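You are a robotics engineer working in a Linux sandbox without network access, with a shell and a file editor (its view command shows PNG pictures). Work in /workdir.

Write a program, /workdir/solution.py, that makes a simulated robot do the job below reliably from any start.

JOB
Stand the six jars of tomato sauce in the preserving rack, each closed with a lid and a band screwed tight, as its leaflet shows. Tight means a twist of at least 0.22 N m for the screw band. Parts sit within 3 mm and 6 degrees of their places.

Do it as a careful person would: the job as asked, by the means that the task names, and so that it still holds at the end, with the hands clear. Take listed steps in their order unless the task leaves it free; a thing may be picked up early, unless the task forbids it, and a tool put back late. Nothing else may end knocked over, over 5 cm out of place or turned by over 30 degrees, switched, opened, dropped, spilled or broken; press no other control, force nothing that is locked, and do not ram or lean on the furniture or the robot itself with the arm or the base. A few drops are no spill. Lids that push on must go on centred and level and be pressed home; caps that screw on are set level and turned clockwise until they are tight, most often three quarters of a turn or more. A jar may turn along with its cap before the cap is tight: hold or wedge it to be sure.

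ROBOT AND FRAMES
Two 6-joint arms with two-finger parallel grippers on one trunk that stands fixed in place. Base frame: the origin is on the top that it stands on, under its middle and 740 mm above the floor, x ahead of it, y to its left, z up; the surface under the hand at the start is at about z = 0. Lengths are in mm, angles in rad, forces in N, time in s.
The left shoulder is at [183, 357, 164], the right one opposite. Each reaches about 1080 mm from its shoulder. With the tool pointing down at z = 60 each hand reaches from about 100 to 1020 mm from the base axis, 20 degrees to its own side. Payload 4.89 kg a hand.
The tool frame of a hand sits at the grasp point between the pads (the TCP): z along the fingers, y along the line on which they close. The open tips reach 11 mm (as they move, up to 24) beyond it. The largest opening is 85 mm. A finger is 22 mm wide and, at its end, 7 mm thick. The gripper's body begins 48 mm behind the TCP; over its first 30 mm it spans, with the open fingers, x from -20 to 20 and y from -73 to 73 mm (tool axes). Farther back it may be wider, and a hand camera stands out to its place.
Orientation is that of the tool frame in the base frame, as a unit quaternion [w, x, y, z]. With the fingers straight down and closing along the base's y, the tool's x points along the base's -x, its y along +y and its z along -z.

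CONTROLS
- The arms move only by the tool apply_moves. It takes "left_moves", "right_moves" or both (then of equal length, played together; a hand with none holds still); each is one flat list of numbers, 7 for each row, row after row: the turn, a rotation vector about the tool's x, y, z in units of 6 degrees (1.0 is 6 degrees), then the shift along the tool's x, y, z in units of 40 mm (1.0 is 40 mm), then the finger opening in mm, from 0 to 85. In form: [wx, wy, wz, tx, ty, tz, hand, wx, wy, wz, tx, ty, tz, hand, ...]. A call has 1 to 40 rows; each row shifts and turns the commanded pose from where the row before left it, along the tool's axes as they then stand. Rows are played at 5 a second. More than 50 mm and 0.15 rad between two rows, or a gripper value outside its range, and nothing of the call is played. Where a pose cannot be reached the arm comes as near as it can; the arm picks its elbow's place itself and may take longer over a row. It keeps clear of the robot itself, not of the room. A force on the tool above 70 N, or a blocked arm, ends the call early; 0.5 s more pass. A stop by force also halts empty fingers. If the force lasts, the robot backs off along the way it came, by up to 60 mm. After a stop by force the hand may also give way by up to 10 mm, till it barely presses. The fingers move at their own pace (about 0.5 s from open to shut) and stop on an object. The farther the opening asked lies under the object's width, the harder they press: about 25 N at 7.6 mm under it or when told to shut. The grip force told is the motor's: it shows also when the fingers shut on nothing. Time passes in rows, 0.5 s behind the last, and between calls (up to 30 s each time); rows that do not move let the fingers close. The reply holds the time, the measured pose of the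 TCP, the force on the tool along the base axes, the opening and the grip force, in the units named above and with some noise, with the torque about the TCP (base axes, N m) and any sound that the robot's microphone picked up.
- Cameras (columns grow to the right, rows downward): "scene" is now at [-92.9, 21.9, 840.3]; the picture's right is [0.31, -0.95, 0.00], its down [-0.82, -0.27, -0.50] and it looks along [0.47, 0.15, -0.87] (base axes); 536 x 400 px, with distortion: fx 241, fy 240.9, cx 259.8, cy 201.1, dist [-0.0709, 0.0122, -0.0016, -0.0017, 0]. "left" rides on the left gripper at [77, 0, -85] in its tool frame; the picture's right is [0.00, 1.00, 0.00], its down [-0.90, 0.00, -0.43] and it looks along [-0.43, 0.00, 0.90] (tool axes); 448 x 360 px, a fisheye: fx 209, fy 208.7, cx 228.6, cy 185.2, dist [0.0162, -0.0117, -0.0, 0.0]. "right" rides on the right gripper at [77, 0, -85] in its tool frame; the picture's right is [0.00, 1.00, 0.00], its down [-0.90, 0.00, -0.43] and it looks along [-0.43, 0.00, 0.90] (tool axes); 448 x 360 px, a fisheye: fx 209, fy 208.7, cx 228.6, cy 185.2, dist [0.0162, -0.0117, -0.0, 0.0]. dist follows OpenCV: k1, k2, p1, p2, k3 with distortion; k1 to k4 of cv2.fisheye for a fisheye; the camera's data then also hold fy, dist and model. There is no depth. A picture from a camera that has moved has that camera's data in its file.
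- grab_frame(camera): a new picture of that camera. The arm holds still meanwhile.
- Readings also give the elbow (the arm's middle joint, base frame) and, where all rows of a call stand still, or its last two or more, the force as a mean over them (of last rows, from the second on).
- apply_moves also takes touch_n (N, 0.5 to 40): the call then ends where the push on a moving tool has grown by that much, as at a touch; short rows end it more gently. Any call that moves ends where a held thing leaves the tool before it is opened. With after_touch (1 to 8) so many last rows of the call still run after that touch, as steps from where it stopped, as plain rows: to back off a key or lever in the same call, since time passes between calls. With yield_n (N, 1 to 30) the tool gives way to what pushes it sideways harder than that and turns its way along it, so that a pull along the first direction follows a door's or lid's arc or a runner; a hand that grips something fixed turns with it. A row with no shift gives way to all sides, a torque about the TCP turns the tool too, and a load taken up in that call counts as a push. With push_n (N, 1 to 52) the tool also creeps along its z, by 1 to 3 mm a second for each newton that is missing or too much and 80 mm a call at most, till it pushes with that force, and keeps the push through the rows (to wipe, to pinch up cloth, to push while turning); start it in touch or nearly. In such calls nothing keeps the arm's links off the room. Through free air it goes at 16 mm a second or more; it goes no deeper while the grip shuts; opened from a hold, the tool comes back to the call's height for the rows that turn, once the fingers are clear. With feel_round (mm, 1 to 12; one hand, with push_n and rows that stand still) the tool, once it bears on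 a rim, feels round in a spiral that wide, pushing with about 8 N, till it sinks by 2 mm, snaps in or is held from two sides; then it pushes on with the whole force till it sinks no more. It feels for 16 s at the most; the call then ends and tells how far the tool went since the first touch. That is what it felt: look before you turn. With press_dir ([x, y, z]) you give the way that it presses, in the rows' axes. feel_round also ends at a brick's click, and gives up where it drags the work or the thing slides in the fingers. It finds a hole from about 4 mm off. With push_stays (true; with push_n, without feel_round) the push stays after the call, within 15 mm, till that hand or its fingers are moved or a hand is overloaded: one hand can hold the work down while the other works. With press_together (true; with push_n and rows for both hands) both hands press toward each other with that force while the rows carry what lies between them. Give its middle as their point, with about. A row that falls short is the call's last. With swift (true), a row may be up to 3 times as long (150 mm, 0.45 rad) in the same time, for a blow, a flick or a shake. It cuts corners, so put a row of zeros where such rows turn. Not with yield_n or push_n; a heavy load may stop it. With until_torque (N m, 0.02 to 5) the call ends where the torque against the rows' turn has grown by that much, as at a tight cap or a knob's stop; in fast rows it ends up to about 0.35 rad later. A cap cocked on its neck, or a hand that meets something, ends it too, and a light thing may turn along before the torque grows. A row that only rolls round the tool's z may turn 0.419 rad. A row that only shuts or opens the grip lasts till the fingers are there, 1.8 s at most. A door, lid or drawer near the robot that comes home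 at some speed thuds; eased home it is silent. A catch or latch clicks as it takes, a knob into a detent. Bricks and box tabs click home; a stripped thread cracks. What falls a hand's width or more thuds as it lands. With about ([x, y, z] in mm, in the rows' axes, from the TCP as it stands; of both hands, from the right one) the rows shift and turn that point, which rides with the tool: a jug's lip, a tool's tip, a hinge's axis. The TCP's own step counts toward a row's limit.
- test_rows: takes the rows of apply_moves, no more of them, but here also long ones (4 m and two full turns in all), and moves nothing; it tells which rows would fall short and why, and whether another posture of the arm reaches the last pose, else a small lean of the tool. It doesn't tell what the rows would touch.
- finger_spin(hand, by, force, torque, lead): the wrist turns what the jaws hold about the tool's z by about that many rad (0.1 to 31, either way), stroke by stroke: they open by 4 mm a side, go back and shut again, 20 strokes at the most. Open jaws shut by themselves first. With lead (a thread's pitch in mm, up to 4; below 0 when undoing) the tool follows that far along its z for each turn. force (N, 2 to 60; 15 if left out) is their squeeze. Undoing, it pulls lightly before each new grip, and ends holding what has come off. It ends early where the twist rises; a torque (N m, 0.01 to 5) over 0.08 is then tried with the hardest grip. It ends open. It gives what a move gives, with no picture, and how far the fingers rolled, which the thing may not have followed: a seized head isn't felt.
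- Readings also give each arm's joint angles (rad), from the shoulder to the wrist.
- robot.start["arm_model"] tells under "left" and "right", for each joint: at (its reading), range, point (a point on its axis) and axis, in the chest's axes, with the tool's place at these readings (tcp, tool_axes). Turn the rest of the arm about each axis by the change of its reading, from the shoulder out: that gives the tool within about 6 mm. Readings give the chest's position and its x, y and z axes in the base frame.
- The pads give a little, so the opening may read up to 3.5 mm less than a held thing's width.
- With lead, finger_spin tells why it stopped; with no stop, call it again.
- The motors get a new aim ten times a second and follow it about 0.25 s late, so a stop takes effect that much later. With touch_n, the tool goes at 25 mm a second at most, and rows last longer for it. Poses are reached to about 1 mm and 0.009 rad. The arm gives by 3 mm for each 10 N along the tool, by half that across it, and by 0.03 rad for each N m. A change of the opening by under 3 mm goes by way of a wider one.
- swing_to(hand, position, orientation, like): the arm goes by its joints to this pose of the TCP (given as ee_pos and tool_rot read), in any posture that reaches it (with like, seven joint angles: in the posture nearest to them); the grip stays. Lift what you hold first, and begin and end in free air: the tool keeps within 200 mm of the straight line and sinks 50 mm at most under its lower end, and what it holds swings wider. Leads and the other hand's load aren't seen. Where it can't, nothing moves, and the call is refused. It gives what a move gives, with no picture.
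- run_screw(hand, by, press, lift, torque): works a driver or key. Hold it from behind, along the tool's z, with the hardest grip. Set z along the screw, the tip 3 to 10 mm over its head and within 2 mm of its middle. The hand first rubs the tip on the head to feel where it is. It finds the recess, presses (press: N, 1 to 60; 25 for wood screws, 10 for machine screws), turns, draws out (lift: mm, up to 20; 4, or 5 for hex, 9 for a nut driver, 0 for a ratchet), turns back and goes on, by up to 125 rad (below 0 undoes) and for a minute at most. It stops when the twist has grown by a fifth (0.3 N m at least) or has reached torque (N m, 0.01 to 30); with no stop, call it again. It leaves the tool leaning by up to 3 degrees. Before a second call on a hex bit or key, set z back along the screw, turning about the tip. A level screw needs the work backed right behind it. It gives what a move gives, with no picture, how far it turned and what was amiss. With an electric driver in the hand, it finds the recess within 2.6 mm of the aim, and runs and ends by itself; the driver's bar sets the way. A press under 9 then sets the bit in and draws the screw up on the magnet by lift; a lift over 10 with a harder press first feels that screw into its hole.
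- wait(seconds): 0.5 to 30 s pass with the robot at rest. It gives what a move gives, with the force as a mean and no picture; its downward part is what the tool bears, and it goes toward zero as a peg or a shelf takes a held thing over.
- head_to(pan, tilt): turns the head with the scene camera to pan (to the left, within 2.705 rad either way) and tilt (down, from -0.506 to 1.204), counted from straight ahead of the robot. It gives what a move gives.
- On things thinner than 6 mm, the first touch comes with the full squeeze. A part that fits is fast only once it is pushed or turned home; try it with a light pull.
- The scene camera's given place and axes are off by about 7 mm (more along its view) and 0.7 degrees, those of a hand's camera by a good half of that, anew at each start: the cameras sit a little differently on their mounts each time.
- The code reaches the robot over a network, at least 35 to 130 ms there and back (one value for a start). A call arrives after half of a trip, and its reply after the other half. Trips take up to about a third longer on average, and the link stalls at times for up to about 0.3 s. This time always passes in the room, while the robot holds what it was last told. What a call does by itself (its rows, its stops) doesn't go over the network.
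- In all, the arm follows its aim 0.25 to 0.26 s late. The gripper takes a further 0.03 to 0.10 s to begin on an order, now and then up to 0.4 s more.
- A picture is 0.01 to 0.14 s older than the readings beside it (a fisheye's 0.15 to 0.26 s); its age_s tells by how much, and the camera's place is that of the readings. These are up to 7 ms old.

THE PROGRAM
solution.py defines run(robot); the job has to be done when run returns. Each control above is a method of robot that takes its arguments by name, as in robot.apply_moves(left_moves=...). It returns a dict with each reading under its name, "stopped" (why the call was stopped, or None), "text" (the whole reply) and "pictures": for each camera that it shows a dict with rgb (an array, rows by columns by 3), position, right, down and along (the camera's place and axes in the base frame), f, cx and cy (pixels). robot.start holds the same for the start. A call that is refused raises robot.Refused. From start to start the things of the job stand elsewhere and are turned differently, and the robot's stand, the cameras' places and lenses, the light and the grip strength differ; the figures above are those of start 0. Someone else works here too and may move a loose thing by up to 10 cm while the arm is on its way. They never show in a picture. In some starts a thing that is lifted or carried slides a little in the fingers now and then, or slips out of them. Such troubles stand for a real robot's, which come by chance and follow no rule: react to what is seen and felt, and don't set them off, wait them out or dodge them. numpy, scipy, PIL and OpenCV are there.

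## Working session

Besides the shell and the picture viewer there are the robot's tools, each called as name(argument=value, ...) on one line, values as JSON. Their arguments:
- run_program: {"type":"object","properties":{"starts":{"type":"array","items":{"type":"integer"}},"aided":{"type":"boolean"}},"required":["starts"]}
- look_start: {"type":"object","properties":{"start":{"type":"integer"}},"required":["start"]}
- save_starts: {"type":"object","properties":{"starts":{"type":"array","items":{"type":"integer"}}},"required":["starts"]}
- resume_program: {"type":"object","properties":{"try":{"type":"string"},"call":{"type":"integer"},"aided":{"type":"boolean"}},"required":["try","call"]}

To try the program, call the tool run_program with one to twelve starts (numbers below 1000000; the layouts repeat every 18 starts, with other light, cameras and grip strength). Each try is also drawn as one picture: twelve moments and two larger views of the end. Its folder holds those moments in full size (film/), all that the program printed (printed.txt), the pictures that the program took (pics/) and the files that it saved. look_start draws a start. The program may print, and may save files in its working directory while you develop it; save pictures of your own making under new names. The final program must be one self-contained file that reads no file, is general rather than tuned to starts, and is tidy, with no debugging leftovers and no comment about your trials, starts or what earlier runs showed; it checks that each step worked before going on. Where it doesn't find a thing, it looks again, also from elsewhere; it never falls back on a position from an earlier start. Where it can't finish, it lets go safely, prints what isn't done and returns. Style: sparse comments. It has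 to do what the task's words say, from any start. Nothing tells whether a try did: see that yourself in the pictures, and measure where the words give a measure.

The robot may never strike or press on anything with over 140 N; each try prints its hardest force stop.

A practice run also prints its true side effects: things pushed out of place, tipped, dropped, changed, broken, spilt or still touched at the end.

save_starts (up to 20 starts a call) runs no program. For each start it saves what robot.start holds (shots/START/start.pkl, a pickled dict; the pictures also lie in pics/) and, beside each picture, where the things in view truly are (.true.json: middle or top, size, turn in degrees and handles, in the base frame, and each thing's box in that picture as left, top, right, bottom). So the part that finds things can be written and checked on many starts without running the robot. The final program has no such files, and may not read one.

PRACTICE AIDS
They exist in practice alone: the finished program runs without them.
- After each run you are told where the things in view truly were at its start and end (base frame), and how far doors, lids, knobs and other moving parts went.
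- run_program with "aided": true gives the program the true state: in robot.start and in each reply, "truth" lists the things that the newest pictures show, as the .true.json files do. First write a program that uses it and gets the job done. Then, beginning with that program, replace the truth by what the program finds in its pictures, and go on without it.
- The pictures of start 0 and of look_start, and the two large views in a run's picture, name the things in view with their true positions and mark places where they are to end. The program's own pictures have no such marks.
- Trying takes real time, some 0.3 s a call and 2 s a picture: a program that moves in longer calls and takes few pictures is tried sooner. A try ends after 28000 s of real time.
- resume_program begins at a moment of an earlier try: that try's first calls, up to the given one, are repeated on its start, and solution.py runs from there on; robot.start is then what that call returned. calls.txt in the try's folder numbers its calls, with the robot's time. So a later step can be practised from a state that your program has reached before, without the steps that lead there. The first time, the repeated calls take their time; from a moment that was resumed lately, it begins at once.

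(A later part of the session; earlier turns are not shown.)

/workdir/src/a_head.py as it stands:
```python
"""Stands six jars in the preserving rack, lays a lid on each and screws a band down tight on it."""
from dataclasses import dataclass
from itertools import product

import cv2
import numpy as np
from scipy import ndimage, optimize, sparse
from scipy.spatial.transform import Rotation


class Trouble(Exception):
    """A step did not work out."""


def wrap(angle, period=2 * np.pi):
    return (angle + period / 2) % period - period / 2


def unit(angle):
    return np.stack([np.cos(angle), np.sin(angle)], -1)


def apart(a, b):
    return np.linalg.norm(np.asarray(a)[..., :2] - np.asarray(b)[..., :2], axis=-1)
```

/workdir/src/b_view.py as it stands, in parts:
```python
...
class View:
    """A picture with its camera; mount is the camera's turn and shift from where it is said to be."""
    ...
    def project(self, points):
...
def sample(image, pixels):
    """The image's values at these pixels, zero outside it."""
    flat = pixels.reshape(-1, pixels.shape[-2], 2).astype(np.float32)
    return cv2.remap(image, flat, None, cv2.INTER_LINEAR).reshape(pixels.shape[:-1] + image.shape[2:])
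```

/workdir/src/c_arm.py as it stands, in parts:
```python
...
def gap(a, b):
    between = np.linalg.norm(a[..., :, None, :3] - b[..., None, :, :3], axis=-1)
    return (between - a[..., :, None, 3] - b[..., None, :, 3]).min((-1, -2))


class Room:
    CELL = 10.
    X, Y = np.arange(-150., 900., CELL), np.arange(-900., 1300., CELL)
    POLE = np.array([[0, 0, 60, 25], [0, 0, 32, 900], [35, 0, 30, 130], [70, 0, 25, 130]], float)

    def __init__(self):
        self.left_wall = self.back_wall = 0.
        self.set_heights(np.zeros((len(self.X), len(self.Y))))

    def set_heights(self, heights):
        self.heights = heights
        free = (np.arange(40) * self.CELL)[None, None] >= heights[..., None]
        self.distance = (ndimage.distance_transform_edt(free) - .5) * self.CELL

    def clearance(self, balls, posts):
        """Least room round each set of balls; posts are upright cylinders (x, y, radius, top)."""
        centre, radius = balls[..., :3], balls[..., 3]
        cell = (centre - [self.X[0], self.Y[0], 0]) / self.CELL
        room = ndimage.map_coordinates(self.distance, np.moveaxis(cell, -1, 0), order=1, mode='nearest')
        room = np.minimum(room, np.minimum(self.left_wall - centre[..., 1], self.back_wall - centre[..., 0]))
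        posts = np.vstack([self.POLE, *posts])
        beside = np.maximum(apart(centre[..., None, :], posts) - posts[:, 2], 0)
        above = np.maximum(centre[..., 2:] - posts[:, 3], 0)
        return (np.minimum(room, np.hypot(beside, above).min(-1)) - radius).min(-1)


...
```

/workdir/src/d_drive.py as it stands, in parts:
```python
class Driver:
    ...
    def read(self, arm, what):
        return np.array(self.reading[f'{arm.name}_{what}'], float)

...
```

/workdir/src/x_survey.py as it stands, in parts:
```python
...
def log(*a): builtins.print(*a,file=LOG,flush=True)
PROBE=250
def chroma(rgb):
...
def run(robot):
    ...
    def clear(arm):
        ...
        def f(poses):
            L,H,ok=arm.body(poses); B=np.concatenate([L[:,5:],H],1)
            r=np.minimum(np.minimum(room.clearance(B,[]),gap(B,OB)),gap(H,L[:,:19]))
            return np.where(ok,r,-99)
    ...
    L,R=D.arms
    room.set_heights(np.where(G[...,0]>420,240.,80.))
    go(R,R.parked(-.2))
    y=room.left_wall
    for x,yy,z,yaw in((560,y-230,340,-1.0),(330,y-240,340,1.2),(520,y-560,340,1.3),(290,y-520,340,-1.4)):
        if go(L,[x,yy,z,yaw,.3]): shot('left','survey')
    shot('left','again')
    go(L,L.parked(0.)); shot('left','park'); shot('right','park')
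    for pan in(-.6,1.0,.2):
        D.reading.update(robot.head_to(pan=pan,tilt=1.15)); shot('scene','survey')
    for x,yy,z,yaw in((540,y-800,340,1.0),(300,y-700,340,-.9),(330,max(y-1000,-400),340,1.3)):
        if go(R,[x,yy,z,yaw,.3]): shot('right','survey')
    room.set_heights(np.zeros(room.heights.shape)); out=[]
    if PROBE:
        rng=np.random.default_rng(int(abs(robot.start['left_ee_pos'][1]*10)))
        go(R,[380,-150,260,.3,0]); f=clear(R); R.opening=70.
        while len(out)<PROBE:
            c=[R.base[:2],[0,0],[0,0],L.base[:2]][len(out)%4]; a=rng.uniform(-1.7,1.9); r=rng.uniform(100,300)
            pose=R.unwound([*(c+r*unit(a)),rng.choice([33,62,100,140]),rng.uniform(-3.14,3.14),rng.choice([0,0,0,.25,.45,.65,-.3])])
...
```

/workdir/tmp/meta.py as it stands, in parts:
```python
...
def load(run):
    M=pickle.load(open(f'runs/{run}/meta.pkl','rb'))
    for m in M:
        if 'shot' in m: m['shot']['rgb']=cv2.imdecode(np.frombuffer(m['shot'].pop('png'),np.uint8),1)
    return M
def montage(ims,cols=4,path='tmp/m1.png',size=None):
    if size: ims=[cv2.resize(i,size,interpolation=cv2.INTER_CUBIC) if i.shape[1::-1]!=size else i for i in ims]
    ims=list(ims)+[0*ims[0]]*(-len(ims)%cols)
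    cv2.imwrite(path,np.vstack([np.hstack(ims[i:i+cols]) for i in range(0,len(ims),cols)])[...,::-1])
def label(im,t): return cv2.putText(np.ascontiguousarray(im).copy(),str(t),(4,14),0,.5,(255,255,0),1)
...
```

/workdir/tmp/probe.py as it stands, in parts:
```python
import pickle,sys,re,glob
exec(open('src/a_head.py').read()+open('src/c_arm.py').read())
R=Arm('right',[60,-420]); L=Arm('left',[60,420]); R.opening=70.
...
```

View /workdir/tmp/m1.png

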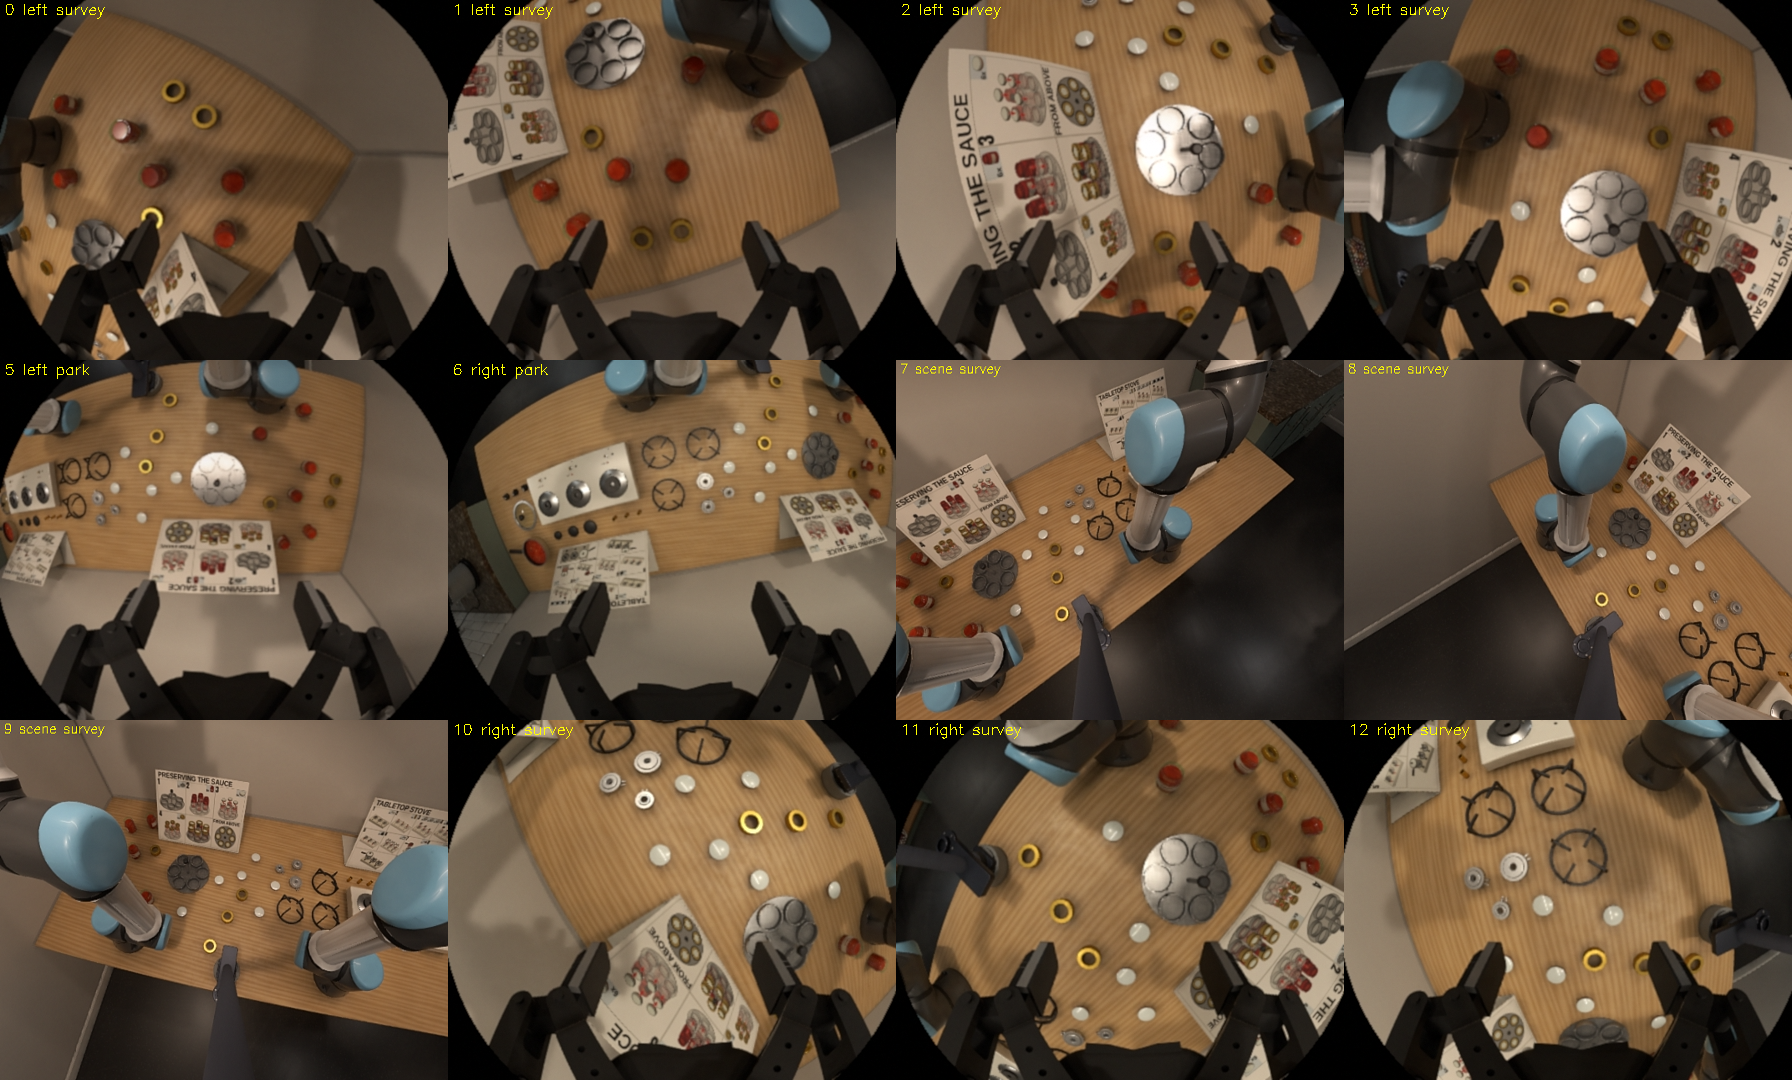

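View /workdir/runs/011_start0/film.png

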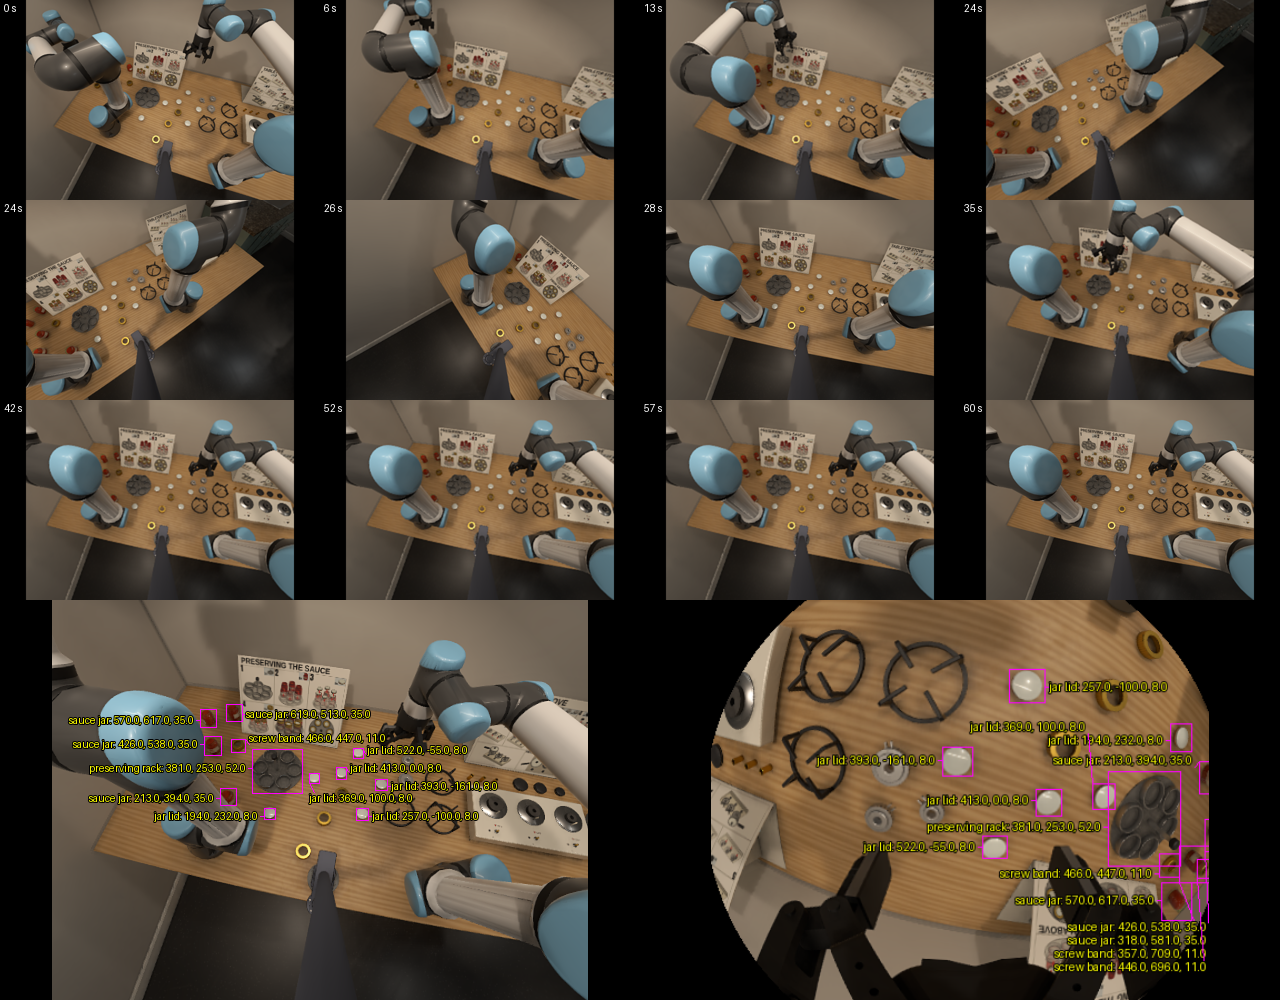

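```bash
cd /workdir && cat > tmp/pole.py <<'E'
import sys; sys.path.insert(0,'tmp'); from meta import *
exec(open('src/a_head.py').read()+open('src/b_view.py').read())
ims=[]
for run in('011_start0','011_start2'):
  for i,m in enumerate(load(run)):
    v=View(m['shot'],np.zeros(6)); c=v.project(np.array([0,0,100.]))
    if m['cam']=='scene' or not(20<c[0]<430 and 15<c[1]<300): continue
    # rectified view, upright, looking at the pole
    pos=v.position; f=np.array([0,0,150.])-pos; f/=np.linalg.norm(f); r=np.cross(f,[0,0,1]); r/=np.linalg.norm(r); u=np.cross(r,f)
    A,B=np.meshgrid(np.arange(-200,200,1.),np.arange(280,-200,-1.)); P=np.array([0,0,150.])+A[...,None]*r+B[...,None]*u
    im=sample(v.rgb,v.project(P)); im=(255*(im/255)**.55).astype(np.uint8)
    def px(Q):
        d=Q-pos; t=np.linalg.norm(np.array([0,0,150.])-pos)/(d@f); X=pos+d*t-[0,0,150]; return (int(X@r+200),int(280-X@u))
    for x in(-100,0,100):
        for z in range(0,500,50): cv2.circle(im,px(np.array([x,0,z],float)),2,(255,0,0) if z%100==0 else (0,255,0),-1)
    ims.append(label(im,f'{run[4:]} {i} {np.round(pos)}'))
montage(ims[:8])
E
python3 tmp/pole.py
```

```text
(no output)
```

View /workdir/tmp/m1.png

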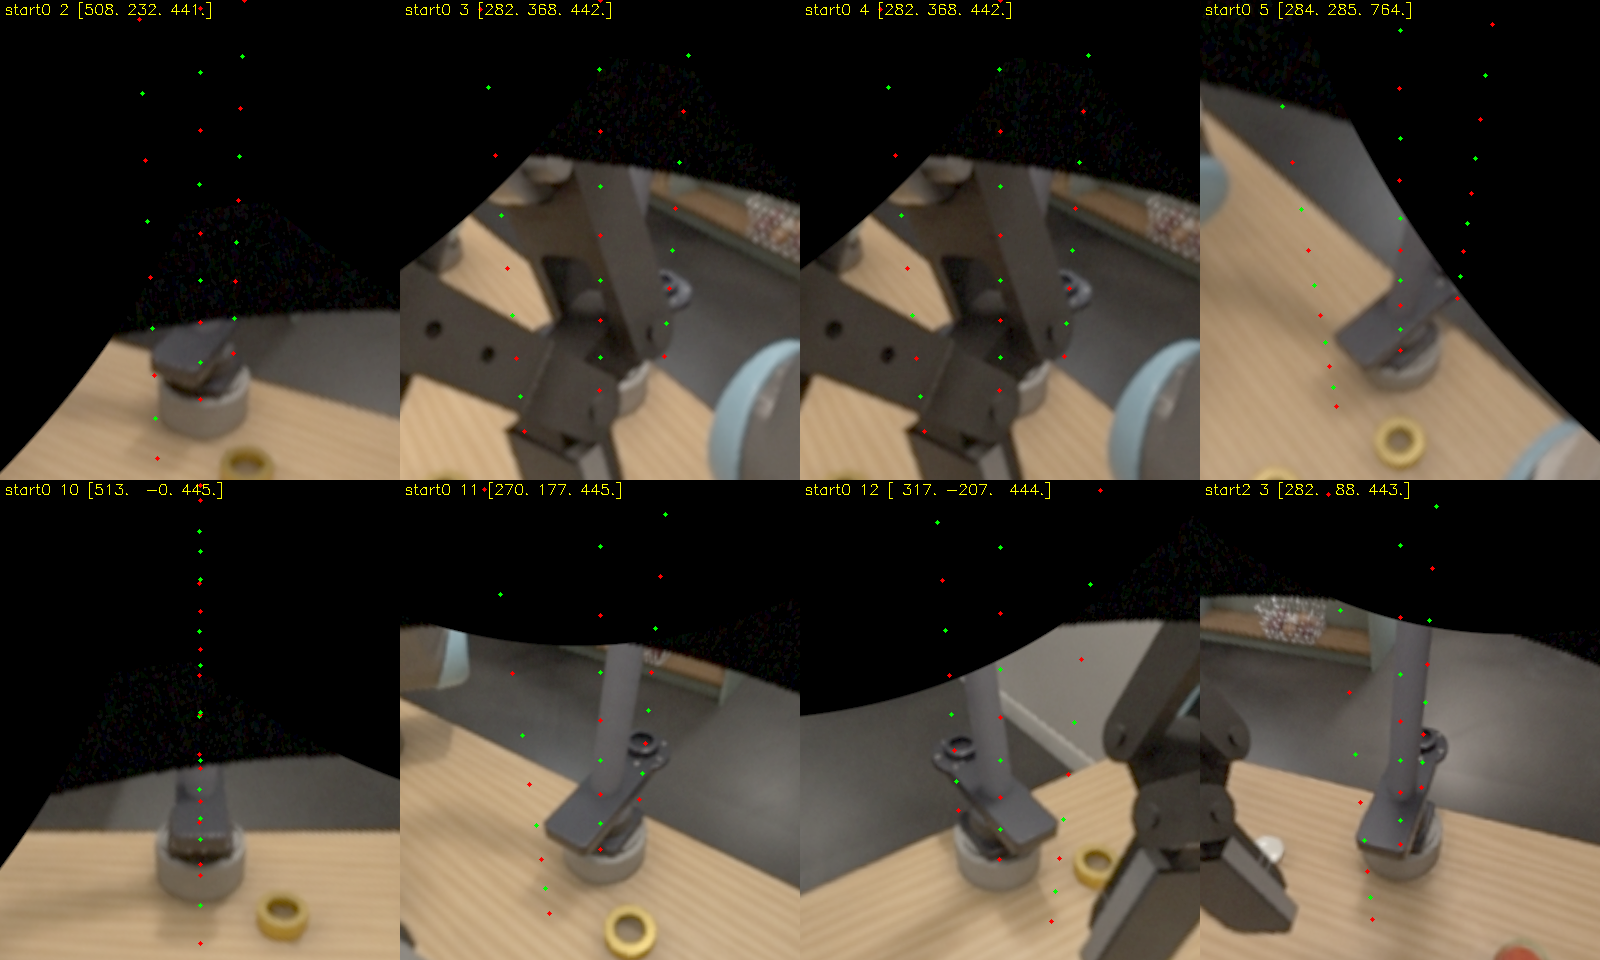

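```bash
cd /workdir && python3 - <<'E'
s=open('src/c_arm.py').read()
s=s.replace("[[0, 0, 60, 25], [0, 0, 32, 900], [35, 0, 30, 130], [70, 0, 25, 130]]","[[0, 0, 54, 50], [-25, 0, 36, 900], [12, 0, 36, 145], [46, 0, 37, 145]]")
open('src/c_arm.py','w').write(s)
s=open('src/x_survey.py').read()
s=s.replace("PROBE=250","PROBE=0")
s=s.replace("r=np.minimum(np.minimum(room.clearance(B,[]),gap(B,OB)),gap(H,L[:,:19]))","r=np.minimum(np.minimum(room.clearance(B,[]),gap(B,OB)-28),gap(H,L[:,:19])-28)")
s=s.replace("((540,y-800,340,1.0),(300,y-700,340,-.9),(330,max(y-1000,-400),340,1.3))","((540,min(y-800,0),340,1.0),(300,min(y-700,150),340,-.9),(330,np.clip(y-1000,-400,-100),340,1.3))")
s=s.replace("for pan in(-.6,1.0,.2):","for pan in(.2,):")
open('src/x_survey.py','w').write(s)
E
cat src/a_head.py src/b_view.py src/c_arm.py src/d_drive.py src/x_survey.py > solution.py; python3 -c "import solution"
```

```text
(no output)
```

run_program(starts=[1,3,6,7,8,9,10,11,13,14,16,17], aided=true)

```text
start 1: the program ran to its end; ended at 35 s after 30 calls; force stops 0; side effects: none; picture: runs/012_start1/film.png
truly, at the start (base frame, mm): preserving rack middle [187.0, 215.0, 52.0], turned 35.0 degrees; sauce jar middle [275.0, 441.0, 35.0], turned -90.0 degrees; jar lid middle [381.0, 239.0, 8.0], turned -155.0 degrees; sauce jar middle [322.0, 559.0, 35.0], turned -32.0 degrees; jar lid middle [399.0, -145.0, 8.0], turned -96.0 degrees; sauce jar middle [407.0, 97.0, 35.0], turned 10.0 degrees; jar lid middle [499.0, 106.0, 8.0], turned -156.0 degrees; sauce jar middle [231.0, 606.0, 35.0], turned 178.0 degrees; jar lid middle [281.0, 5.0, 8.0], turned -54.0 degrees; sauce jar middle [224.0, 520.0, 35.0], turned -114.0 degrees; jar lid middle [501.0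, 246.0, 8.0], turned 6.0 degrees; sauce jar middle [618.0, 557.0, 35.0], turned -8.0 degrees; jar lid middle [405.0, 19.0, 8.0], turned -38.0 degrees; screw band middle [411.0, 341.0, 11.0], turned 154.0 degrees; screw band middle [371.0, 668.0, 11.0], turned -47.0 degrees; screw band middle [519.0, 545.0, 11.0], turned -123.0 degrees
truly, at the end (base frame, mm): preserving rack middle [187.0, 215.0, 52.0], turned 35.0 degrees; sauce jar middle [275.0, 441.0, 35.0], turned -90.0 degrees; jar lid middle [381.0, 239.0, 8.0], turned -155.0 degrees; sauce jar middle [322.0, 559.0, 35.0], turned -32.0 degrees; jar lid middle [399.0, -145.0, 8.0], turned -96.0 degrees; sauce jar middle [407.0, 97.0, 35.0], turned 10.0 degrees; jar lid middle [499.0, 106.0, 8.0], turned -156.0 degrees; sauce jar middle [231.0, 606.0, 35.0], turned 178.0 degrees; jar lid middle [281.0, 5.0, 8.0], turned -54.0 degrees; sauce jar middle [224.0, 520.0, 35.0], turned -114.0 degrees; jar lid middle [501.0, 246.0, 8.0], turned 6.0 degrees; sauce jar middle [618.0, 557.0, 35.0], turned -8.0 degrees; jar lid middle [405.0, 19.0, 8.0], turned -38.0 degrees; screw band middle [411.0, 341.0, 11.0], turned 154.0 degrees; screw band middle [371.0, 668.0, 11.0], turned -47.0 degrees; screw band middle [519.0, 545.0, 11.0], turned -123.0 degrees

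start 3: the program ran to its end; ended at 35 s after 30 calls; force stops 0; side effects: none; picture: runs/012_start3/film.png
truly, at the start (base frame, mm): preserving rack middle [305.0, -11.0, 52.0], turned -100.0 degrees; sauce jar middle [144.0, 168.0, 35.0], turned 156.0 degrees; jar lid middle [76.0, -97.0, 8.0], turned 150.0 degrees; sauce jar middle [68.0, 298.0, 35.0], turned 46.0 degrees; jar lid middle [278.0, -182.0, 8.0], turned -116.0 degrees; sauce jar middle [435.0, 444.0, 35.0], turned -115.0 degrees; jar lid middle [368.0, -167.0, 8.0], turned -84.0 degrees; sauce jar middle [155.0, 285.0, 35.0], turned -17.0 degrees; jar lid middle [78.0, -204.0, 8.0], turned 165.0 degrees; sauce jar middle [414.0, 179.0, 35.0], turned 8.0 degrees; jar lid middle [271.0, -364.0, 8.0], turned -54.0 degrees; sauce jar middle [444.0, 265.0, 35.0], turned -174.0 degrees; jar lid middle [358.0, -241.0, 8.0], turned -105.0 degrees; screw band middle [270.0, 419.0, 11.0], turned -149.0 degrees; screw band middle [309.0, 222.0, 11.0], turned -176.0 degrees; screw band middle [533.0, 281.0, 11.0], turned 132.0 degrees
truly, at the end (base frame, mm): preserving rack middle [305.0, -11.0, 52.0], turned -100.0 degrees; sauce jar middle [144.0, 168.0, 35.0], turned 156.0 degrees; jar lid middle [76.0, -97.0, 8.0], turned 150.0 degrees; sauce jar middle [68.0, 298.0, 35.0], turned 46.0 degrees; jar lid middle [278.0, -182.0, 8.0], turned -116.0 degrees; sauce jar middle [435.0, 444.0, 35.0], turned -115.0 degrees; jar lid middle [368.0, -167.0, 8.0], turned -84.0 degrees; sauce jar middle [155.0, 285.0, 35.0], turned -17.0 degrees; jar lid middle [78.0, -204.0, 8.0], turned 165.0 degrees; sauce jar middle [414.0, 179.0, 35.0], turned 8.0 degrees; jar lid middle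 [271.0, -364.0, 8.0], turned -54.0 degrees; sauce jar middle [444.0, 265.0, 35.0], turned -174.0 degrees; jar lid middle [358.0, -241.0, 8.0], turned -105.0 degrees; screw band middle [270.0, 419.0, 11.0], turned -149.0 degrees; screw band middle [309.0, 222.0, 11.0], turned -176.0 degrees; screw band middle [533.0, 281.0, 11.0], turned 132.0 degrees

start 6: the program ran to its end; ended at 35 s after 30 calls; force stops 0; side effects: none; picture: runs/012_start6/film.png
truly, at the start (base frame, mm): preserving rack middle [383.0, -65.0, 52.0], turned -94.0 degrees; sauce jar middle [345.0, 209.0, 35.0], turned 89.0 degrees; jar lid middle [91.0, -135.0, 8.0], turned -121.0 degrees; sauce jar middle [259.0, 87.0, 35.0], turned -5.0 degrees; jar lid middle [527.0, -386.0, 8.0], turned -69.0 degrees; sauce jar middle [136.0, 238.0, 35.0], turned 139.0 degrees; jar lid middle [400.0, -217.0, 8.0], turned -102.0 degrees; sauce jar middle [141.0, 138.0, 35.0], turned -83.0 degrees; jar lid middle [147.0, -240.0, 8.0], turned -30.0 degrees; sauce jar middle [438.0, 276.0, 35.0], turned 93.0 degrees; jar lid middle [454.0, -293.0, 8.0], turned -21.0 degrees; sauce jar middle [443.0, 120.0, 35.0], turned 68.0 degrees; jar lid middle [352.0, -368.0, 8.0], turned -133.0 degrees; screw band middle [247.0, 385.0, 11.0], turned -88.0 degrees; screw band middle [227.0, 208.0, 11.0], turned 7.0 degrees; screw band middle [586.0, 299.0, 11.0], turned -124.0 degrees
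truly, at the end (base frame, mm): preserving rack middle [383.0, -65.0, 52.0], turned -94.0 degrees; sauce jar middle [345.0, 209.0, 35.0], turned 89.0 degrees; jar lid middle [91.0, -135.0, 8.0], turned -121.0 degrees; sauce jar middle [259.0, 87.0, 35.0], turned -5.0 degrees; jar lid middle [527.0, -386.0, 8.0], turned -69.0 degrees; sauce jar middle [136.0, 238.0, 35.0], turned 139.0 degrees; jar lid middle [400.0, -217.0, 8.0], turned -102.0 degrees; sauce jar middle [141.0, 138.0, 35.0], turned -83.0 degrees; jar lid middle [147.0, -240.0, 8.0], turned -30.0 degrees; sauce jar middle [438.0, 276.0, 35.0], turned 93.0 degrees; jar lid middle [454.0, -293.0, 8.0], turned -21.0 degrees; sauce jar middle [443.0, 120.0, 35.0], turned 68.0 degrees; jar lid middle [352.0, -368.0, 8.0], turned -133.0 degrees; screw band middle [247.0, 385.0, 11.0], turned -88.0 degrees; screw band middle [227.0, 208.0, 11.0], turned 7.0 degrees; screw band middle [586.0, 299.0, 11.0], turned -124.0 degrees

start 7: the program ran to its end; ended at 35 s after 30 calls; force stops 0; side effects: none; picture: runs/012_start7/film.png
truly, at the start (base frame, mm): preserving rack middle [304.0, 143.0, 52.0], turned -81.0 degrees; sauce jar middle [358.0, 313.0, 35.0], turned -107.0 degrees; jar lid middle [314.0, -211.0, 8.0], turned -15.0 degrees; sauce jar middle [106.0, 221.0, 35.0], turned 22.0 degrees; jar lid middle [259.0, -127.0, 8.0], turned -148.0 degrees; sauce jar middle [445.0, 388.0, 35.0], turned -118.0 degrees; jar lid middle [120.0, 39.0, 8.0], turned 92.0 degrees; sauce jar middle [442.0, 598.0, 35.0], turned -5.0 degrees; jar lid middle [302.0, -49.0, 8.0], turned -4.0 degrees; sauce jar middle [240.0, 588.0, 35.0], turned 58.0 degrees; jar lid middle [352.0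, -114.0, 8.0], turned 94.0 degrees; sauce jar middle [494.0, 513.0, 35.0], turned 177.0 degrees; jar lid middle [445.0, -29.0, 8.0], turned 163.0 degrees; screw band middle [346.0, 401.0, 11.0], turned 130.0 degrees; screw band middle [350.0, 501.0, 11.0], turned -69.0 degrees; screw band middle [200.0, 400.0, 11.0], turned 103.0 degrees
truly, at the end (base frame, mm): preserving rack middle [304.0, 143.0, 52.0], turned -81.0 degrees; sauce jar middle [358.0, 313.0, 35.0], turned -107.0 degrees; jar lid middle [314.0, -211.0, 8.0], turned -15.0 degrees; sauce jar middle [106.0, 221.0, 35.0], turned 22.0 degrees; jar lid middle [259.0, -127.0, 8.0], turned -148.0 degrees; sauce jar middle [445.0, 388.0, 35.0], turned -118.0 degrees; jar lid middle [120.0, 39.0, 8.0], turned 92.0 degrees; sauce jar middle [442.0, 598.0, 35.0], turned -5.0 degrees; jar lid middle [302.0, -49.0, 8.0], turned -4.0 degrees; sauce jar middle [240.0, 588.0, 35.0], turned 58.0 degrees; jar lid middle [352.0, -114.0, 8.0], turned 94.0 degrees; sauce jar middle [494.0, 513.0, 35.0], turned 177.0 degrees; jar lid middle [445.0, -29.0, 8.0], turned 163.0 degrees; screw band middle [346.0, 401.0, 11.0], turned 130.0 degrees; screw band middle [350.0, 501.0, 11.0], turned -69.0 degrees; screw band middle [200.0, 400.0, 11.0], turned 103.0 degrees

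start 8: the program ran to its end; ended at 35 s after 30 calls; force stops 0; side effects: none; picture: runs/012_start8/film.png
truly, at the start (base frame, mm): preserving rack middle [224.0, 170.0, 52.0], turned 23.0 degrees; sauce jar middle [444.0, 313.0, 35.0], turned -23.0 degrees; jar lid middle [277.0, -4.0, 8.0], turned -79.0 degrees; sauce jar middle [392.0, 495.0, 35.0], turned 178.0 degrees; jar lid middle [351.0, -8.0, 8.0], turned 93.0 degrees; sauce jar middle [198.0, 369.0, 35.0], turned 39.0 degrees; jar lid middle [178.0, -202.0, 8.0], turned 16.0 degrees; sauce jar middle [453.0, 174.0, 35.0], turned 59.0 degrees; jar lid middle [267.0, -121.0, 8.0], turned -64.0 degrees; sauce jar middle [347.0, 397.0, 35.0], turned 61.0 degrees; jar lid middle [327.0, -222.0, 8.0], turned 112.0 degrees; sauce jar middle [530.0, 401.0, 35.0], turned -89.0 degrees; jar lid middle [617.0, -158.0, 8.0], turned -167.0 degrees; screw band middle [584.0, 531.0, 11.0], turned 44.0 degrees; screw band middle [186.0, 587.0, 11.0], turned -125.0 degrees; screw band middle [478.0, 584.0, 11.0], turned 148.0 degrees
truly, at the end (base frame, mm): preserving rack middle [224.0, 170.0, 52.0], turned 23.0 degrees; sauce jar middle [444.0, 313.0, 35.0], turned -23.0 degrees; jar lid middle [277.0, -4.0, 8.0], turned -79.0 degrees; sauce jar middle [392.0, 495.0, 35.0], turned 178.0 degrees; jar lid middle [351.0, -8.0, 8.0], turned 93.0 degrees; sauce jar middle [198.0, 369.0, 35.0], turned 39.0 degrees; jar lid middle [178.0, -202.0, 8.0], turned 16.0 degrees; sauce jar middle [453.0, 174.0, 35.0], turned 59.0 degrees; jar lid middle [267.0, -121.0, 8.0], turned -64.0 degrees; sauce jar middle [347.0, 397.0, 35.0], turned 61.0 degrees; jar lid middle [327.0, -222.0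, 8.0], turned 112.0 degrees; sauce jar middle [530.0, 401.0, 35.0], turned -89.0 degrees; jar lid middle [617.0, -158.0, 8.0], turned -167.0 degrees; screw band middle [584.0, 531.0, 11.0], turned 44.0 degrees; screw band middle [186.0, 587.0, 11.0], turned -125.0 degrees; screw band middle [478.0, 584.0, 11.0], turned 148.0 degrees

start 9: the program ran to its end; ended at 36 s after 30 calls; force stops 0; side effects: none; picture: runs/012_start9/film.png
truly, at the start (base frame, mm): preserving rack middle [335.0, 36.0, 52.0], turned -95.0 degrees; sauce jar middle [371.0, 474.0, 35.0], turned 111.0 degrees; jar lid middle [315.0, -155.0, 8.0], turned 87.0 degrees; sauce jar middle [312.0, 236.0, 35.0], turned -1.0 degrees; jar lid middle [169.0, 4.0, 8.0], turned 174.0 degrees; sauce jar middle [454.0, 190.0, 35.0], turned -88.0 degrees; jar lid middle [147.0, -69.0, 8.0], turned 73.0 degrees; sauce jar middle [129.0, 262.0, 35.0], turned -81.0 degrees; jar lid middle [269.0, -296.0, 8.0], turned 152.0 degrees; sauce jar middle [590.0, 370.0, 35.0], turned -59.0 degrees; jar lid middle [207.0, -175.0, 8.0], turned 65.0 degrees; sauce jar middle [426.0, 285.0, 35.0], turned -142.0 degrees; jar lid middle [393.0, -189.0, 8.0], turned 93.0 degrees; screw band middle [232.0, 454.0, 11.0], turned 84.0 degrees; screw band middle [214.0, 357.0, 11.0], turned -31.0 degrees; screw band middle [335.0, 389.0, 11.0], turned -92.0 degrees
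truly, at the end (base frame, mm): preserving rack middle [335.0, 36.0, 52.0], turned -95.0 degrees; sauce jar middle [371.0, 474.0, 35.0], turned 111.0 degrees; jar lid middle [315.0, -155.0, 8.0], turned 87.0 degrees; sauce jar middle [312.0, 236.0, 35.0], turned -1.0 degrees; jar lid middle [169.0, 4.0, 8.0], turned 174.0 degrees; sauce jar middle [454.0, 190.0, 35.0], turned -88.0 degrees; jar lid middle [147.0, -69.0, 8.0], turned 73.0 degrees; sauce jar middle [129.0, 262.0, 35.0], turned -81.0 degrees; jar lid middle [269.0, -296.0, 8.0], turned 152.0 degrees; sauce jar middle [590.0, 370.0, 35.0], turned -59.0 degrees; jar lid middle [207.0, -175.0, 8.0], turned 65.0 degrees; sauce jar middle [426.0, 285.0, 35.0], turned -142.0 degrees; jar lid middle [393.0, -189.0, 8.0], turned 93.0 degrees; screw band middle [232.0, 454.0, 11.0], turned 84.0 degrees; screw band middle [214.0, 357.0, 11.0], turned -31.0 degrees; screw band middle [335.0, 389.0, 11.0], turned -92.0 degrees

start 10: the program ran to its end; ended at 37 s after 30 calls; force stops 0; side effects: none; picture: runs/012_start10/film.png
truly, at the start (base frame, mm): preserving rack middle [333.0, 50.0, 52.0], turned -97.0 degrees; sauce jar middle [137.0, 220.0, 35.0], turned -60.0 degrees; jar lid middle [496.0, -129.0, 8.0], turned 171.0 degrees; sauce jar middle [237.0, 387.0, 35.0], turned -163.0 degrees; jar lid middle [345.0, -109.0, 8.0], turned -96.0 degrees; sauce jar middle [477.0, 216.0, 35.0], turned -90.0 degrees; jar lid middle [422.0, -137.0, 8.0], turned -93.0 degrees; sauce jar middle [223.0, 243.0, 35.0], turned -76.0 degrees; jar lid middle [151.0, -309.0, 8.0], turned 180.0 degrees; sauce jar middle [345.0, 282.0, 35.0], turned -39.0 degrees; jar lid middle [276.0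, -126.0, 8.0], turned -100.0 degrees; sauce jar middle [466.0, 310.0, 35.0], turned -156.0 degrees; jar lid middle [379.0, -219.0, 8.0], turned -133.0 degrees; screw band middle [361.0, 370.0, 11.0], turned -117.0 degrees; screw band middle [346.0, 477.0, 11.0], turned 165.0 degrees; screw band middle [504.0, 393.0, 11.0], turned 109.0 degrees
truly, at the end (base frame, mm): preserving rack middle [333.0, 50.0, 52.0], turned -97.0 degrees; sauce jar middle [137.0, 220.0, 35.0], turned -60.0 degrees; jar lid middle [496.0, -129.0, 8.0], turned 171.0 degrees; sauce jar middle [237.0, 387.0, 35.0], turned -163.0 degrees; jar lid middle [345.0, -109.0, 8.0], turned -96.0 degrees; sauce jar middle [477.0, 216.0, 35.0], turned -90.0 degrees; jar lid middle [422.0, -137.0, 8.0], turned -93.0 degrees; sauce jar middle [223.0, 243.0, 35.0], turned -76.0 degrees; jar lid middle [151.0, -309.0, 8.0], turned 180.0 degrees; sauce jar middle [345.0, 282.0, 35.0], turned -39.0 degrees; jar lid middle [276.0, -126.0, 8.0], turned -100.0 degrees; sauce jar middle [466.0, 310.0, 35.0], turned -156.0 degrees; jar lid middle [379.0, -219.0, 8.0], turned -133.0 degrees; screw band middle [361.0, 370.0, 11.0], turned -117.0 degrees; screw band middle [346.0, 477.0, 11.0], turned 165.0 degrees; screw band middle [504.0, 393.0, 11.0], turned 109.0 degrees

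start 11: the program ran to its end; ended at 34 s after 30 calls; force stops 0; side effects: none; picture: runs/012_start11/film.png
truly, at the start (base frame, mm): preserving rack middle [390.0, 60.0, 52.0], turned -89.0 degrees; sauce jar middle [171.0, 219.0, 35.0], turned 63.0 degrees; jar lid middle [309.0, -95.0, 8.0], turned -1.0 degrees; sauce jar middle [213.0, 437.0, 35.0], turned -88.0 degrees; jar lid middle [210.0, -319.0, 8.0], turned -64.0 degrees; sauce jar middle [618.0, 391.0, 35.0], turned -173.0 degrees; jar lid middle [561.0, -278.0, 8.0], turned -152.0 degrees; sauce jar middle [311.0, 472.0, 35.0], turned 171.0 degrees; jar lid middle [458.0, -285.0, 8.0], turned 15.0 degrees; sauce jar middle [443.0, 257.0, 35.0], turned 66.0 degrees; jar lid middle [207.0, -144.0, 8.0], turned -112.0 degrees; sauce jar middle [375.0, 383.0, 35.0], turned -11.0 degrees; jar lid middle [297.0, -194.0, 8.0], turned 167.0 degrees; screw band middle [186.0, 327.0, 11.0], turned -88.0 degrees; screw band middle [483.0, 355.0, 11.0], turned -17.0 degrees; screw band middle [502.0, 486.0, 11.0], turned 52.0 degrees
truly, at the end (base frame, mm): preserving rack middle [390.0, 60.0, 52.0], turned -89.0 degrees; sauce jar middle [171.0, 219.0, 35.0], turned 63.0 degrees; jar lid middle [309.0, -95.0, 8.0], turned -1.0 degrees; sauce jar middle [213.0, 437.0, 35.0], turned -88.0 degrees; jar lid middle [210.0, -319.0, 8.0], turned -64.0 degrees; sauce jar middle [618.0, 391.0, 35.0], turned -173.0 degrees; jar lid middle [561.0, -278.0, 8.0], turned -152.0 degrees; sauce jar middle [311.0, 472.0, 35.0], turned 171.0 degrees; jar lid middle [458.0, -285.0, 8.0], turned 15.0 degrees; sauce jar middle [443.0, 257.0, 35.0], turned 66.0 degrees; jar lid middle [207.0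, -144.0, 8.0], turned -112.0 degrees; sauce jar middle [375.0, 383.0, 35.0], turned -11.0 degrees; jar lid middle [297.0, -194.0, 8.0], turned 167.0 degrees; screw band middle [186.0, 327.0, 11.0], turned -88.0 degrees; screw band middle [483.0, 355.0, 11.0], turned -17.0 degrees; screw band middle [502.0, 486.0, 11.0], turned 52.0 degrees

start 13: the program ran to its end; ended at 35 s after 30 calls; force stops 0; side effects: none; picture: runs/012_start13/film.png
truly, at the start (base frame, mm): preserving rack middle [367.0, 249.0, 52.0], turned -94.0 degrees; sauce jar middle [194.0, 344.0, 35.0], turned -98.0 degrees; jar lid middle [190.0, -24.0, 8.0], turned -15.0 degrees; sauce jar middle [312.0, 426.0, 35.0], turned -53.0 degrees; jar lid middle [232.0, 73.0, 8.0], turned -78.0 degrees; sauce jar middle [312.0, 554.0, 35.0], turned -73.0 degrees; jar lid middle [449.0, 87.0, 8.0], turned -90.0 degrees; sauce jar middle [476.0, 413.0, 35.0], turned -177.0 degrees; jar lid middle [576.0, -35.0, 8.0], turned 133.0 degrees; sauce jar middle [158.0, 486.0, 35.0], turned -24.0 degrees; jar lid middle [104.0, -65.0, 8.0], turned 178.0 degrees; sauce jar middle [443.0, 523.0, 35.0], turned -62.0 degrees; jar lid middle [466.0, 17.0, 8.0], turned 105.0 degrees; screw band middle [482.0, 644.0, 11.0], turned 7.0 degrees; screw band middle [387.0, 649.0, 11.0], turned 3.0 degrees; screw band middle [536.0, 563.0, 11.0], turned 158.0 degrees
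truly, at the end (base frame, mm): preserving rack middle [367.0, 249.0, 52.0], turned -94.0 degrees; sauce jar middle [194.0, 344.0, 35.0], turned -98.0 degrees; jar lid middle [190.0, -24.0, 8.0], turned -15.0 degrees; sauce jar middle [312.0, 426.0, 35.0], turned -53.0 degrees; jar lid middle [232.0, 73.0, 8.0], turned -78.0 degrees; sauce jar middle [312.0, 554.0, 35.0], turned -73.0 degrees; jar lid middle [449.0, 87.0, 8.0], turned -90.0 degrees; sauce jar middle [476.0, 413.0, 35.0], turned -177.0 degrees; jar lid middle [576.0, -35.0, 8.0], turned 133.0 degrees; sauce jar middle [158.0, 486.0, 35.0], turned -24.0 degrees; jar lid middle [104.0, -65.0, 8.0], turned 178.0 degrees; sauce jar middle [443.0, 523.0, 35.0], turned -62.0 degrees; jar lid middle [466.0, 17.0, 8.0], turned 105.0 degrees; screw band middle [482.0, 644.0, 11.0], turned 7.0 degrees; screw band middle [387.0, 649.0, 11.0], turned 3.0 degrees; screw band middle [536.0, 563.0, 11.0], turned 158.0 degrees

start 14: the program ran to its end; ended at 35 s after 30 calls; force stops 0; side effects: none; picture: runs/012_start14/film.png
truly, at the start (base frame, mm): preserving rack middle [284.0, 142.0, 52.0], turned -94.0 degrees; sauce jar middle [237.0, 472.0, 35.0], turned -10.0 degrees; jar lid middle [234.0, -109.0, 8.0], turned 178.0 degrees; sauce jar middle [474.0, 383.0, 35.0], turned -36.0 degrees; jar lid middle [84.0, 149.0, 8.0], turned 76.0 degrees; sauce jar middle [72.0, 247.0, 35.0], turned 5.0 degrees; jar lid middle [393.0, -25.0, 8.0], turned -176.0 degrees; sauce jar middle [207.0, 305.0, 35.0], turned 121.0 degrees; jar lid middle [286.0, -21.0, 8.0], turned -89.0 degrees; sauce jar middle [358.0, 313.0, 35.0], turned 94.0 degrees; jar lid middle [373.0, -105.0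, 8.0], turned 166.0 degrees; sauce jar middle [373.0, 391.0, 35.0], turned -85.0 degrees; jar lid middle [91.0, -126.0, 8.0], turned 10.0 degrees; screw band middle [347.0, 525.0, 11.0], turned 14.0 degrees; screw band middle [175.0, 580.0, 11.0], turned -121.0 degrees; screw band middle [530.0, 508.0, 11.0], turned 51.0 degrees
truly, at the end (base frame, mm): preserving rack middle [284.0, 142.0, 52.0], turned -94.0 degrees; sauce jar middle [237.0, 472.0, 35.0], turned -10.0 degrees; jar lid middle [234.0, -109.0, 8.0], turned 178.0 degrees; sauce jar middle [474.0, 383.0, 35.0], turned -36.0 degrees; jar lid middle [84.0, 149.0, 8.0], turned 76.0 degrees; sauce jar middle [72.0, 247.0, 35.0], turned 5.0 degrees; jar lid middle [393.0, -25.0, 8.0], turned -176.0 degrees; sauce jar middle [207.0, 305.0, 35.0], turned 121.0 degrees; jar lid middle [286.0, -21.0, 8.0], turned -89.0 degrees; sauce jar middle [358.0, 313.0, 35.0], turned 94.0 degrees; jar lid middle [373.0, -105.0, 8.0], turned 166.0 degrees; sauce jar middle [373.0, 391.0, 35.0], turned -85.0 degrees; jar lid middle [91.0, -126.0, 8.0], turned 10.0 degrees; screw band middle [347.0, 525.0, 11.0], turned 14.0 degrees; screw band middle [175.0, 580.0, 11.0], turned -121.0 degrees; screw band middle [530.0, 508.0, 11.0], turned 51.0 degrees

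start 16: the program ran to its end; ended at 37 s after 30 calls; force stops 0; side effects: none; picture: runs/012_start16/film.png
truly, at the start (base frame, mm): preserving rack middle [359.0, -48.0, 52.0], turned -100.0 degrees; sauce jar middle [273.0, 137.0, 35.0], turned 116.0 degrees; jar lid middle [161.0, -323.0, 8.0], turned 44.0 degrees; sauce jar middle [393.0, 121.0, 35.0], turned -79.0 degrees; jar lid middle [385.0, -304.0, 8.0], turned -114.0 degrees; sauce jar middle [478.0, 124.0, 35.0], turned 83.0 degrees; jar lid middle [365.0, -225.0, 8.0], turned -174.0 degrees; sauce jar middle [296.0, 353.0, 35.0], turned 120.0 degrees; jar lid middle [288.0, -277.0, 8.0], turned -76.0 degrees; sauce jar middle [386.0, 224.0, 35.0], turned -90.0 degrees; jar lid middle [535.0, -396.0, 8.0], turned -22.0 degrees; sauce jar middle [160.0, 76.0, 35.0], turned 105.0 degrees; jar lid middle [444.0, -227.0, 8.0], turned -107.0 degrees; screw band middle [388.0, 403.0, 11.0], turned 46.0 degrees; screw band middle [114.0, 247.0, 11.0], turned -44.0 degrees; screw band middle [452.0, 306.0, 11.0], turned -33.0 degrees
truly, at the end (base frame, mm): preserving rack middle [359.0, -48.0, 52.0], turned -100.0 degrees; sauce jar middle [273.0, 137.0, 35.0], turned 116.0 degrees; jar lid middle [161.0, -323.0, 8.0], turned 44.0 degrees; sauce jar middle [393.0, 121.0, 35.0], turned -79.0 degrees; jar lid middle [385.0, -304.0, 8.0], turned -114.0 degrees; sauce jar middle [478.0, 124.0, 35.0], turned 83.0 degrees; jar lid middle [365.0, -225.0, 8.0], turned -174.0 degrees; sauce jar middle [296.0, 353.0, 35.0], turned 120.0 degrees; jar lid middle [288.0, -277.0, 8.0], turned -76.0 degrees; sauce jar middle [386.0, 224.0, 35.0], turned -90.0 degrees; jar lid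 middle [535.0, -396.0, 8.0], turned -22.0 degrees; sauce jar middle [160.0, 76.0, 35.0], turned 105.0 degrees; jar lid middle [444.0, -227.0, 8.0], turned -107.0 degrees; screw band middle [388.0, 403.0, 11.0], turned 46.0 degrees; screw band middle [114.0, 247.0, 11.0], turned -44.0 degrees; screw band middle [452.0, 306.0, 11.0], turned -33.0 degrees

start 17: the program ran to its end; ended at 35 s after 30 calls; force stops 0; side effects: none; picture: runs/012_start17/film.png
truly, at the start (base frame, mm): preserving rack middle [297.0, 92.0, 52.0], turned -95.0 degrees; sauce jar middle [242.0, 448.0, 35.0], turned -49.0 degrees; jar lid middle [147.0, -1.0, 8.0], turned -78.0 degrees; sauce jar middle [358.0, 453.0, 35.0], turned -54.0 degrees; jar lid middle [208.0, -88.0, 8.0], turned 80.0 degrees; sauce jar middle [396.0, 258.0, 35.0], turned -107.0 degrees; jar lid middle [275.0, -81.0, 8.0], turned -71.0 degrees; sauce jar middle [145.0, 258.0, 35.0], turned 118.0 degrees; jar lid middle [346.0, -137.0, 8.0], turned 71.0 degrees; sauce jar middle [296.0, 271.0, 35.0], turned -106.0 degrees; jar lid middle [504.0, -141.0, 8.0], turned -104.0 degrees; sauce jar middle [388.0, 346.0, 35.0], turned -67.0 degrees; jar lid middle [98.0, -148.0, 8.0], turned 134.0 degrees; screw band middle [231.0, 566.0, 11.0], turned 10.0 degrees; screw band middle [225.0, 351.0, 11.0], turned -102.0 degrees; screw band middle [468.0, 458.0, 11.0], turned 8.0 degrees
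truly, at the end (base frame, mm): preserving rack middle [297.0, 92.0, 52.0], turned -95.0 degrees; sauce jar middle [242.0, 448.0, 35.0], turned -49.0 degrees; jar lid middle [147.0, -1.0, 8.0], turned -78.0 degrees; sauce jar middle [358.0, 453.0, 35.0], turned -54.0 degrees; jar lid middle [208.0, -88.0, 8.0], turned 80.0 degrees; sauce jar middle [396.0, 258.0, 35.0], turned -107.0 degrees; jar lid middle [275.0, -81.0, 8.0], turned -71.0 degrees; sauce jar middle [145.0, 258.0, 35.0], turned 118.0 degrees; jar lid middle [346.0, -137.0, 8.0], turned 71.0 degrees; sauce jar middle [296.0, 271.0, 35.0], turned -106.0 degrees; jar lid middle [504.0, -141.0, 8.0], turned -104.0 degrees; sauce jar middle [388.0, 346.0, 35.0], turned -67.0 degrees; jar lid middle [98.0, -148.0, 8.0], turned 134.0 degrees; screw band middle [231.0, 566.0, 11.0], turned 10.0 degrees; screw band middle [225.0, 351.0, 11.0], turned -102.0 degrees; screw band middle [468.0, 458.0, 11.0], turned 8.0 degrees
```

```bash
cd /workdir; ls -la --time-style=full-iso runs/012*/log.txt | cut -c 30-; grep -H -E "no route|unreach|walls" runs/012*/log.txt | cut -c1-150
```

```text
 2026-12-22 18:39:46.355710030 +0000 runs/012_start1/log.txt
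 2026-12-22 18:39:17.791711313 +0000 runs/012_start10/log.txt
 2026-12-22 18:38:46.011712740 +0000 runs/012_start11/log.txt
 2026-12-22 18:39:21.207711160 +0000 runs/012_start13/log.txt
 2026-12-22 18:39:19.155711252 +0000 runs/012_start14/log.txt
 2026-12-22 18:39:45.647710062 +0000 runs/012_start16/log.txt
 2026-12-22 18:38:50.367712545 +0000 runs/012_start17/log.txt
 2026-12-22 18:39:51.707709790 +0000 runs/012_start3/log.txt
 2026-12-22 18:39:21.491711147 +0000 runs/012_start6/log.txt
 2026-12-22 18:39:44.203710127 +0000 runs/012_start7/log.txt
 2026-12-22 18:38:50.387712544 +0000 runs/012_start8/log.txt
 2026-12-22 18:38:56.867712253 +0000 runs/012_start9/log.txt
runs/012_start1/log.txt:walls 830.0 790.0
runs/012_start10/log.txt:walls 660.0 810.0
runs/012_start11/log.txt:walls 660.0 810.0
runs/012_start13/log.txt:walls 850.0 810.0
runs/012_start14/log.txt:walls 730.0 760.0
runs/012_start16/log.txt:walls 550.0 840.0
runs/012_start17/log.txt:walls 690.0 730.0
runs/012_start3/log.txt:walls 640.0 770.0
runs/012_start6/log.txt:walls 540.0 790.0
runs/012_start7/log.txt:walls 750.0 810.0
runs/012_start8/log.txt:walls 750.0 810.0
runs/012_start9/log.txt:walls 670.0 800.0
```

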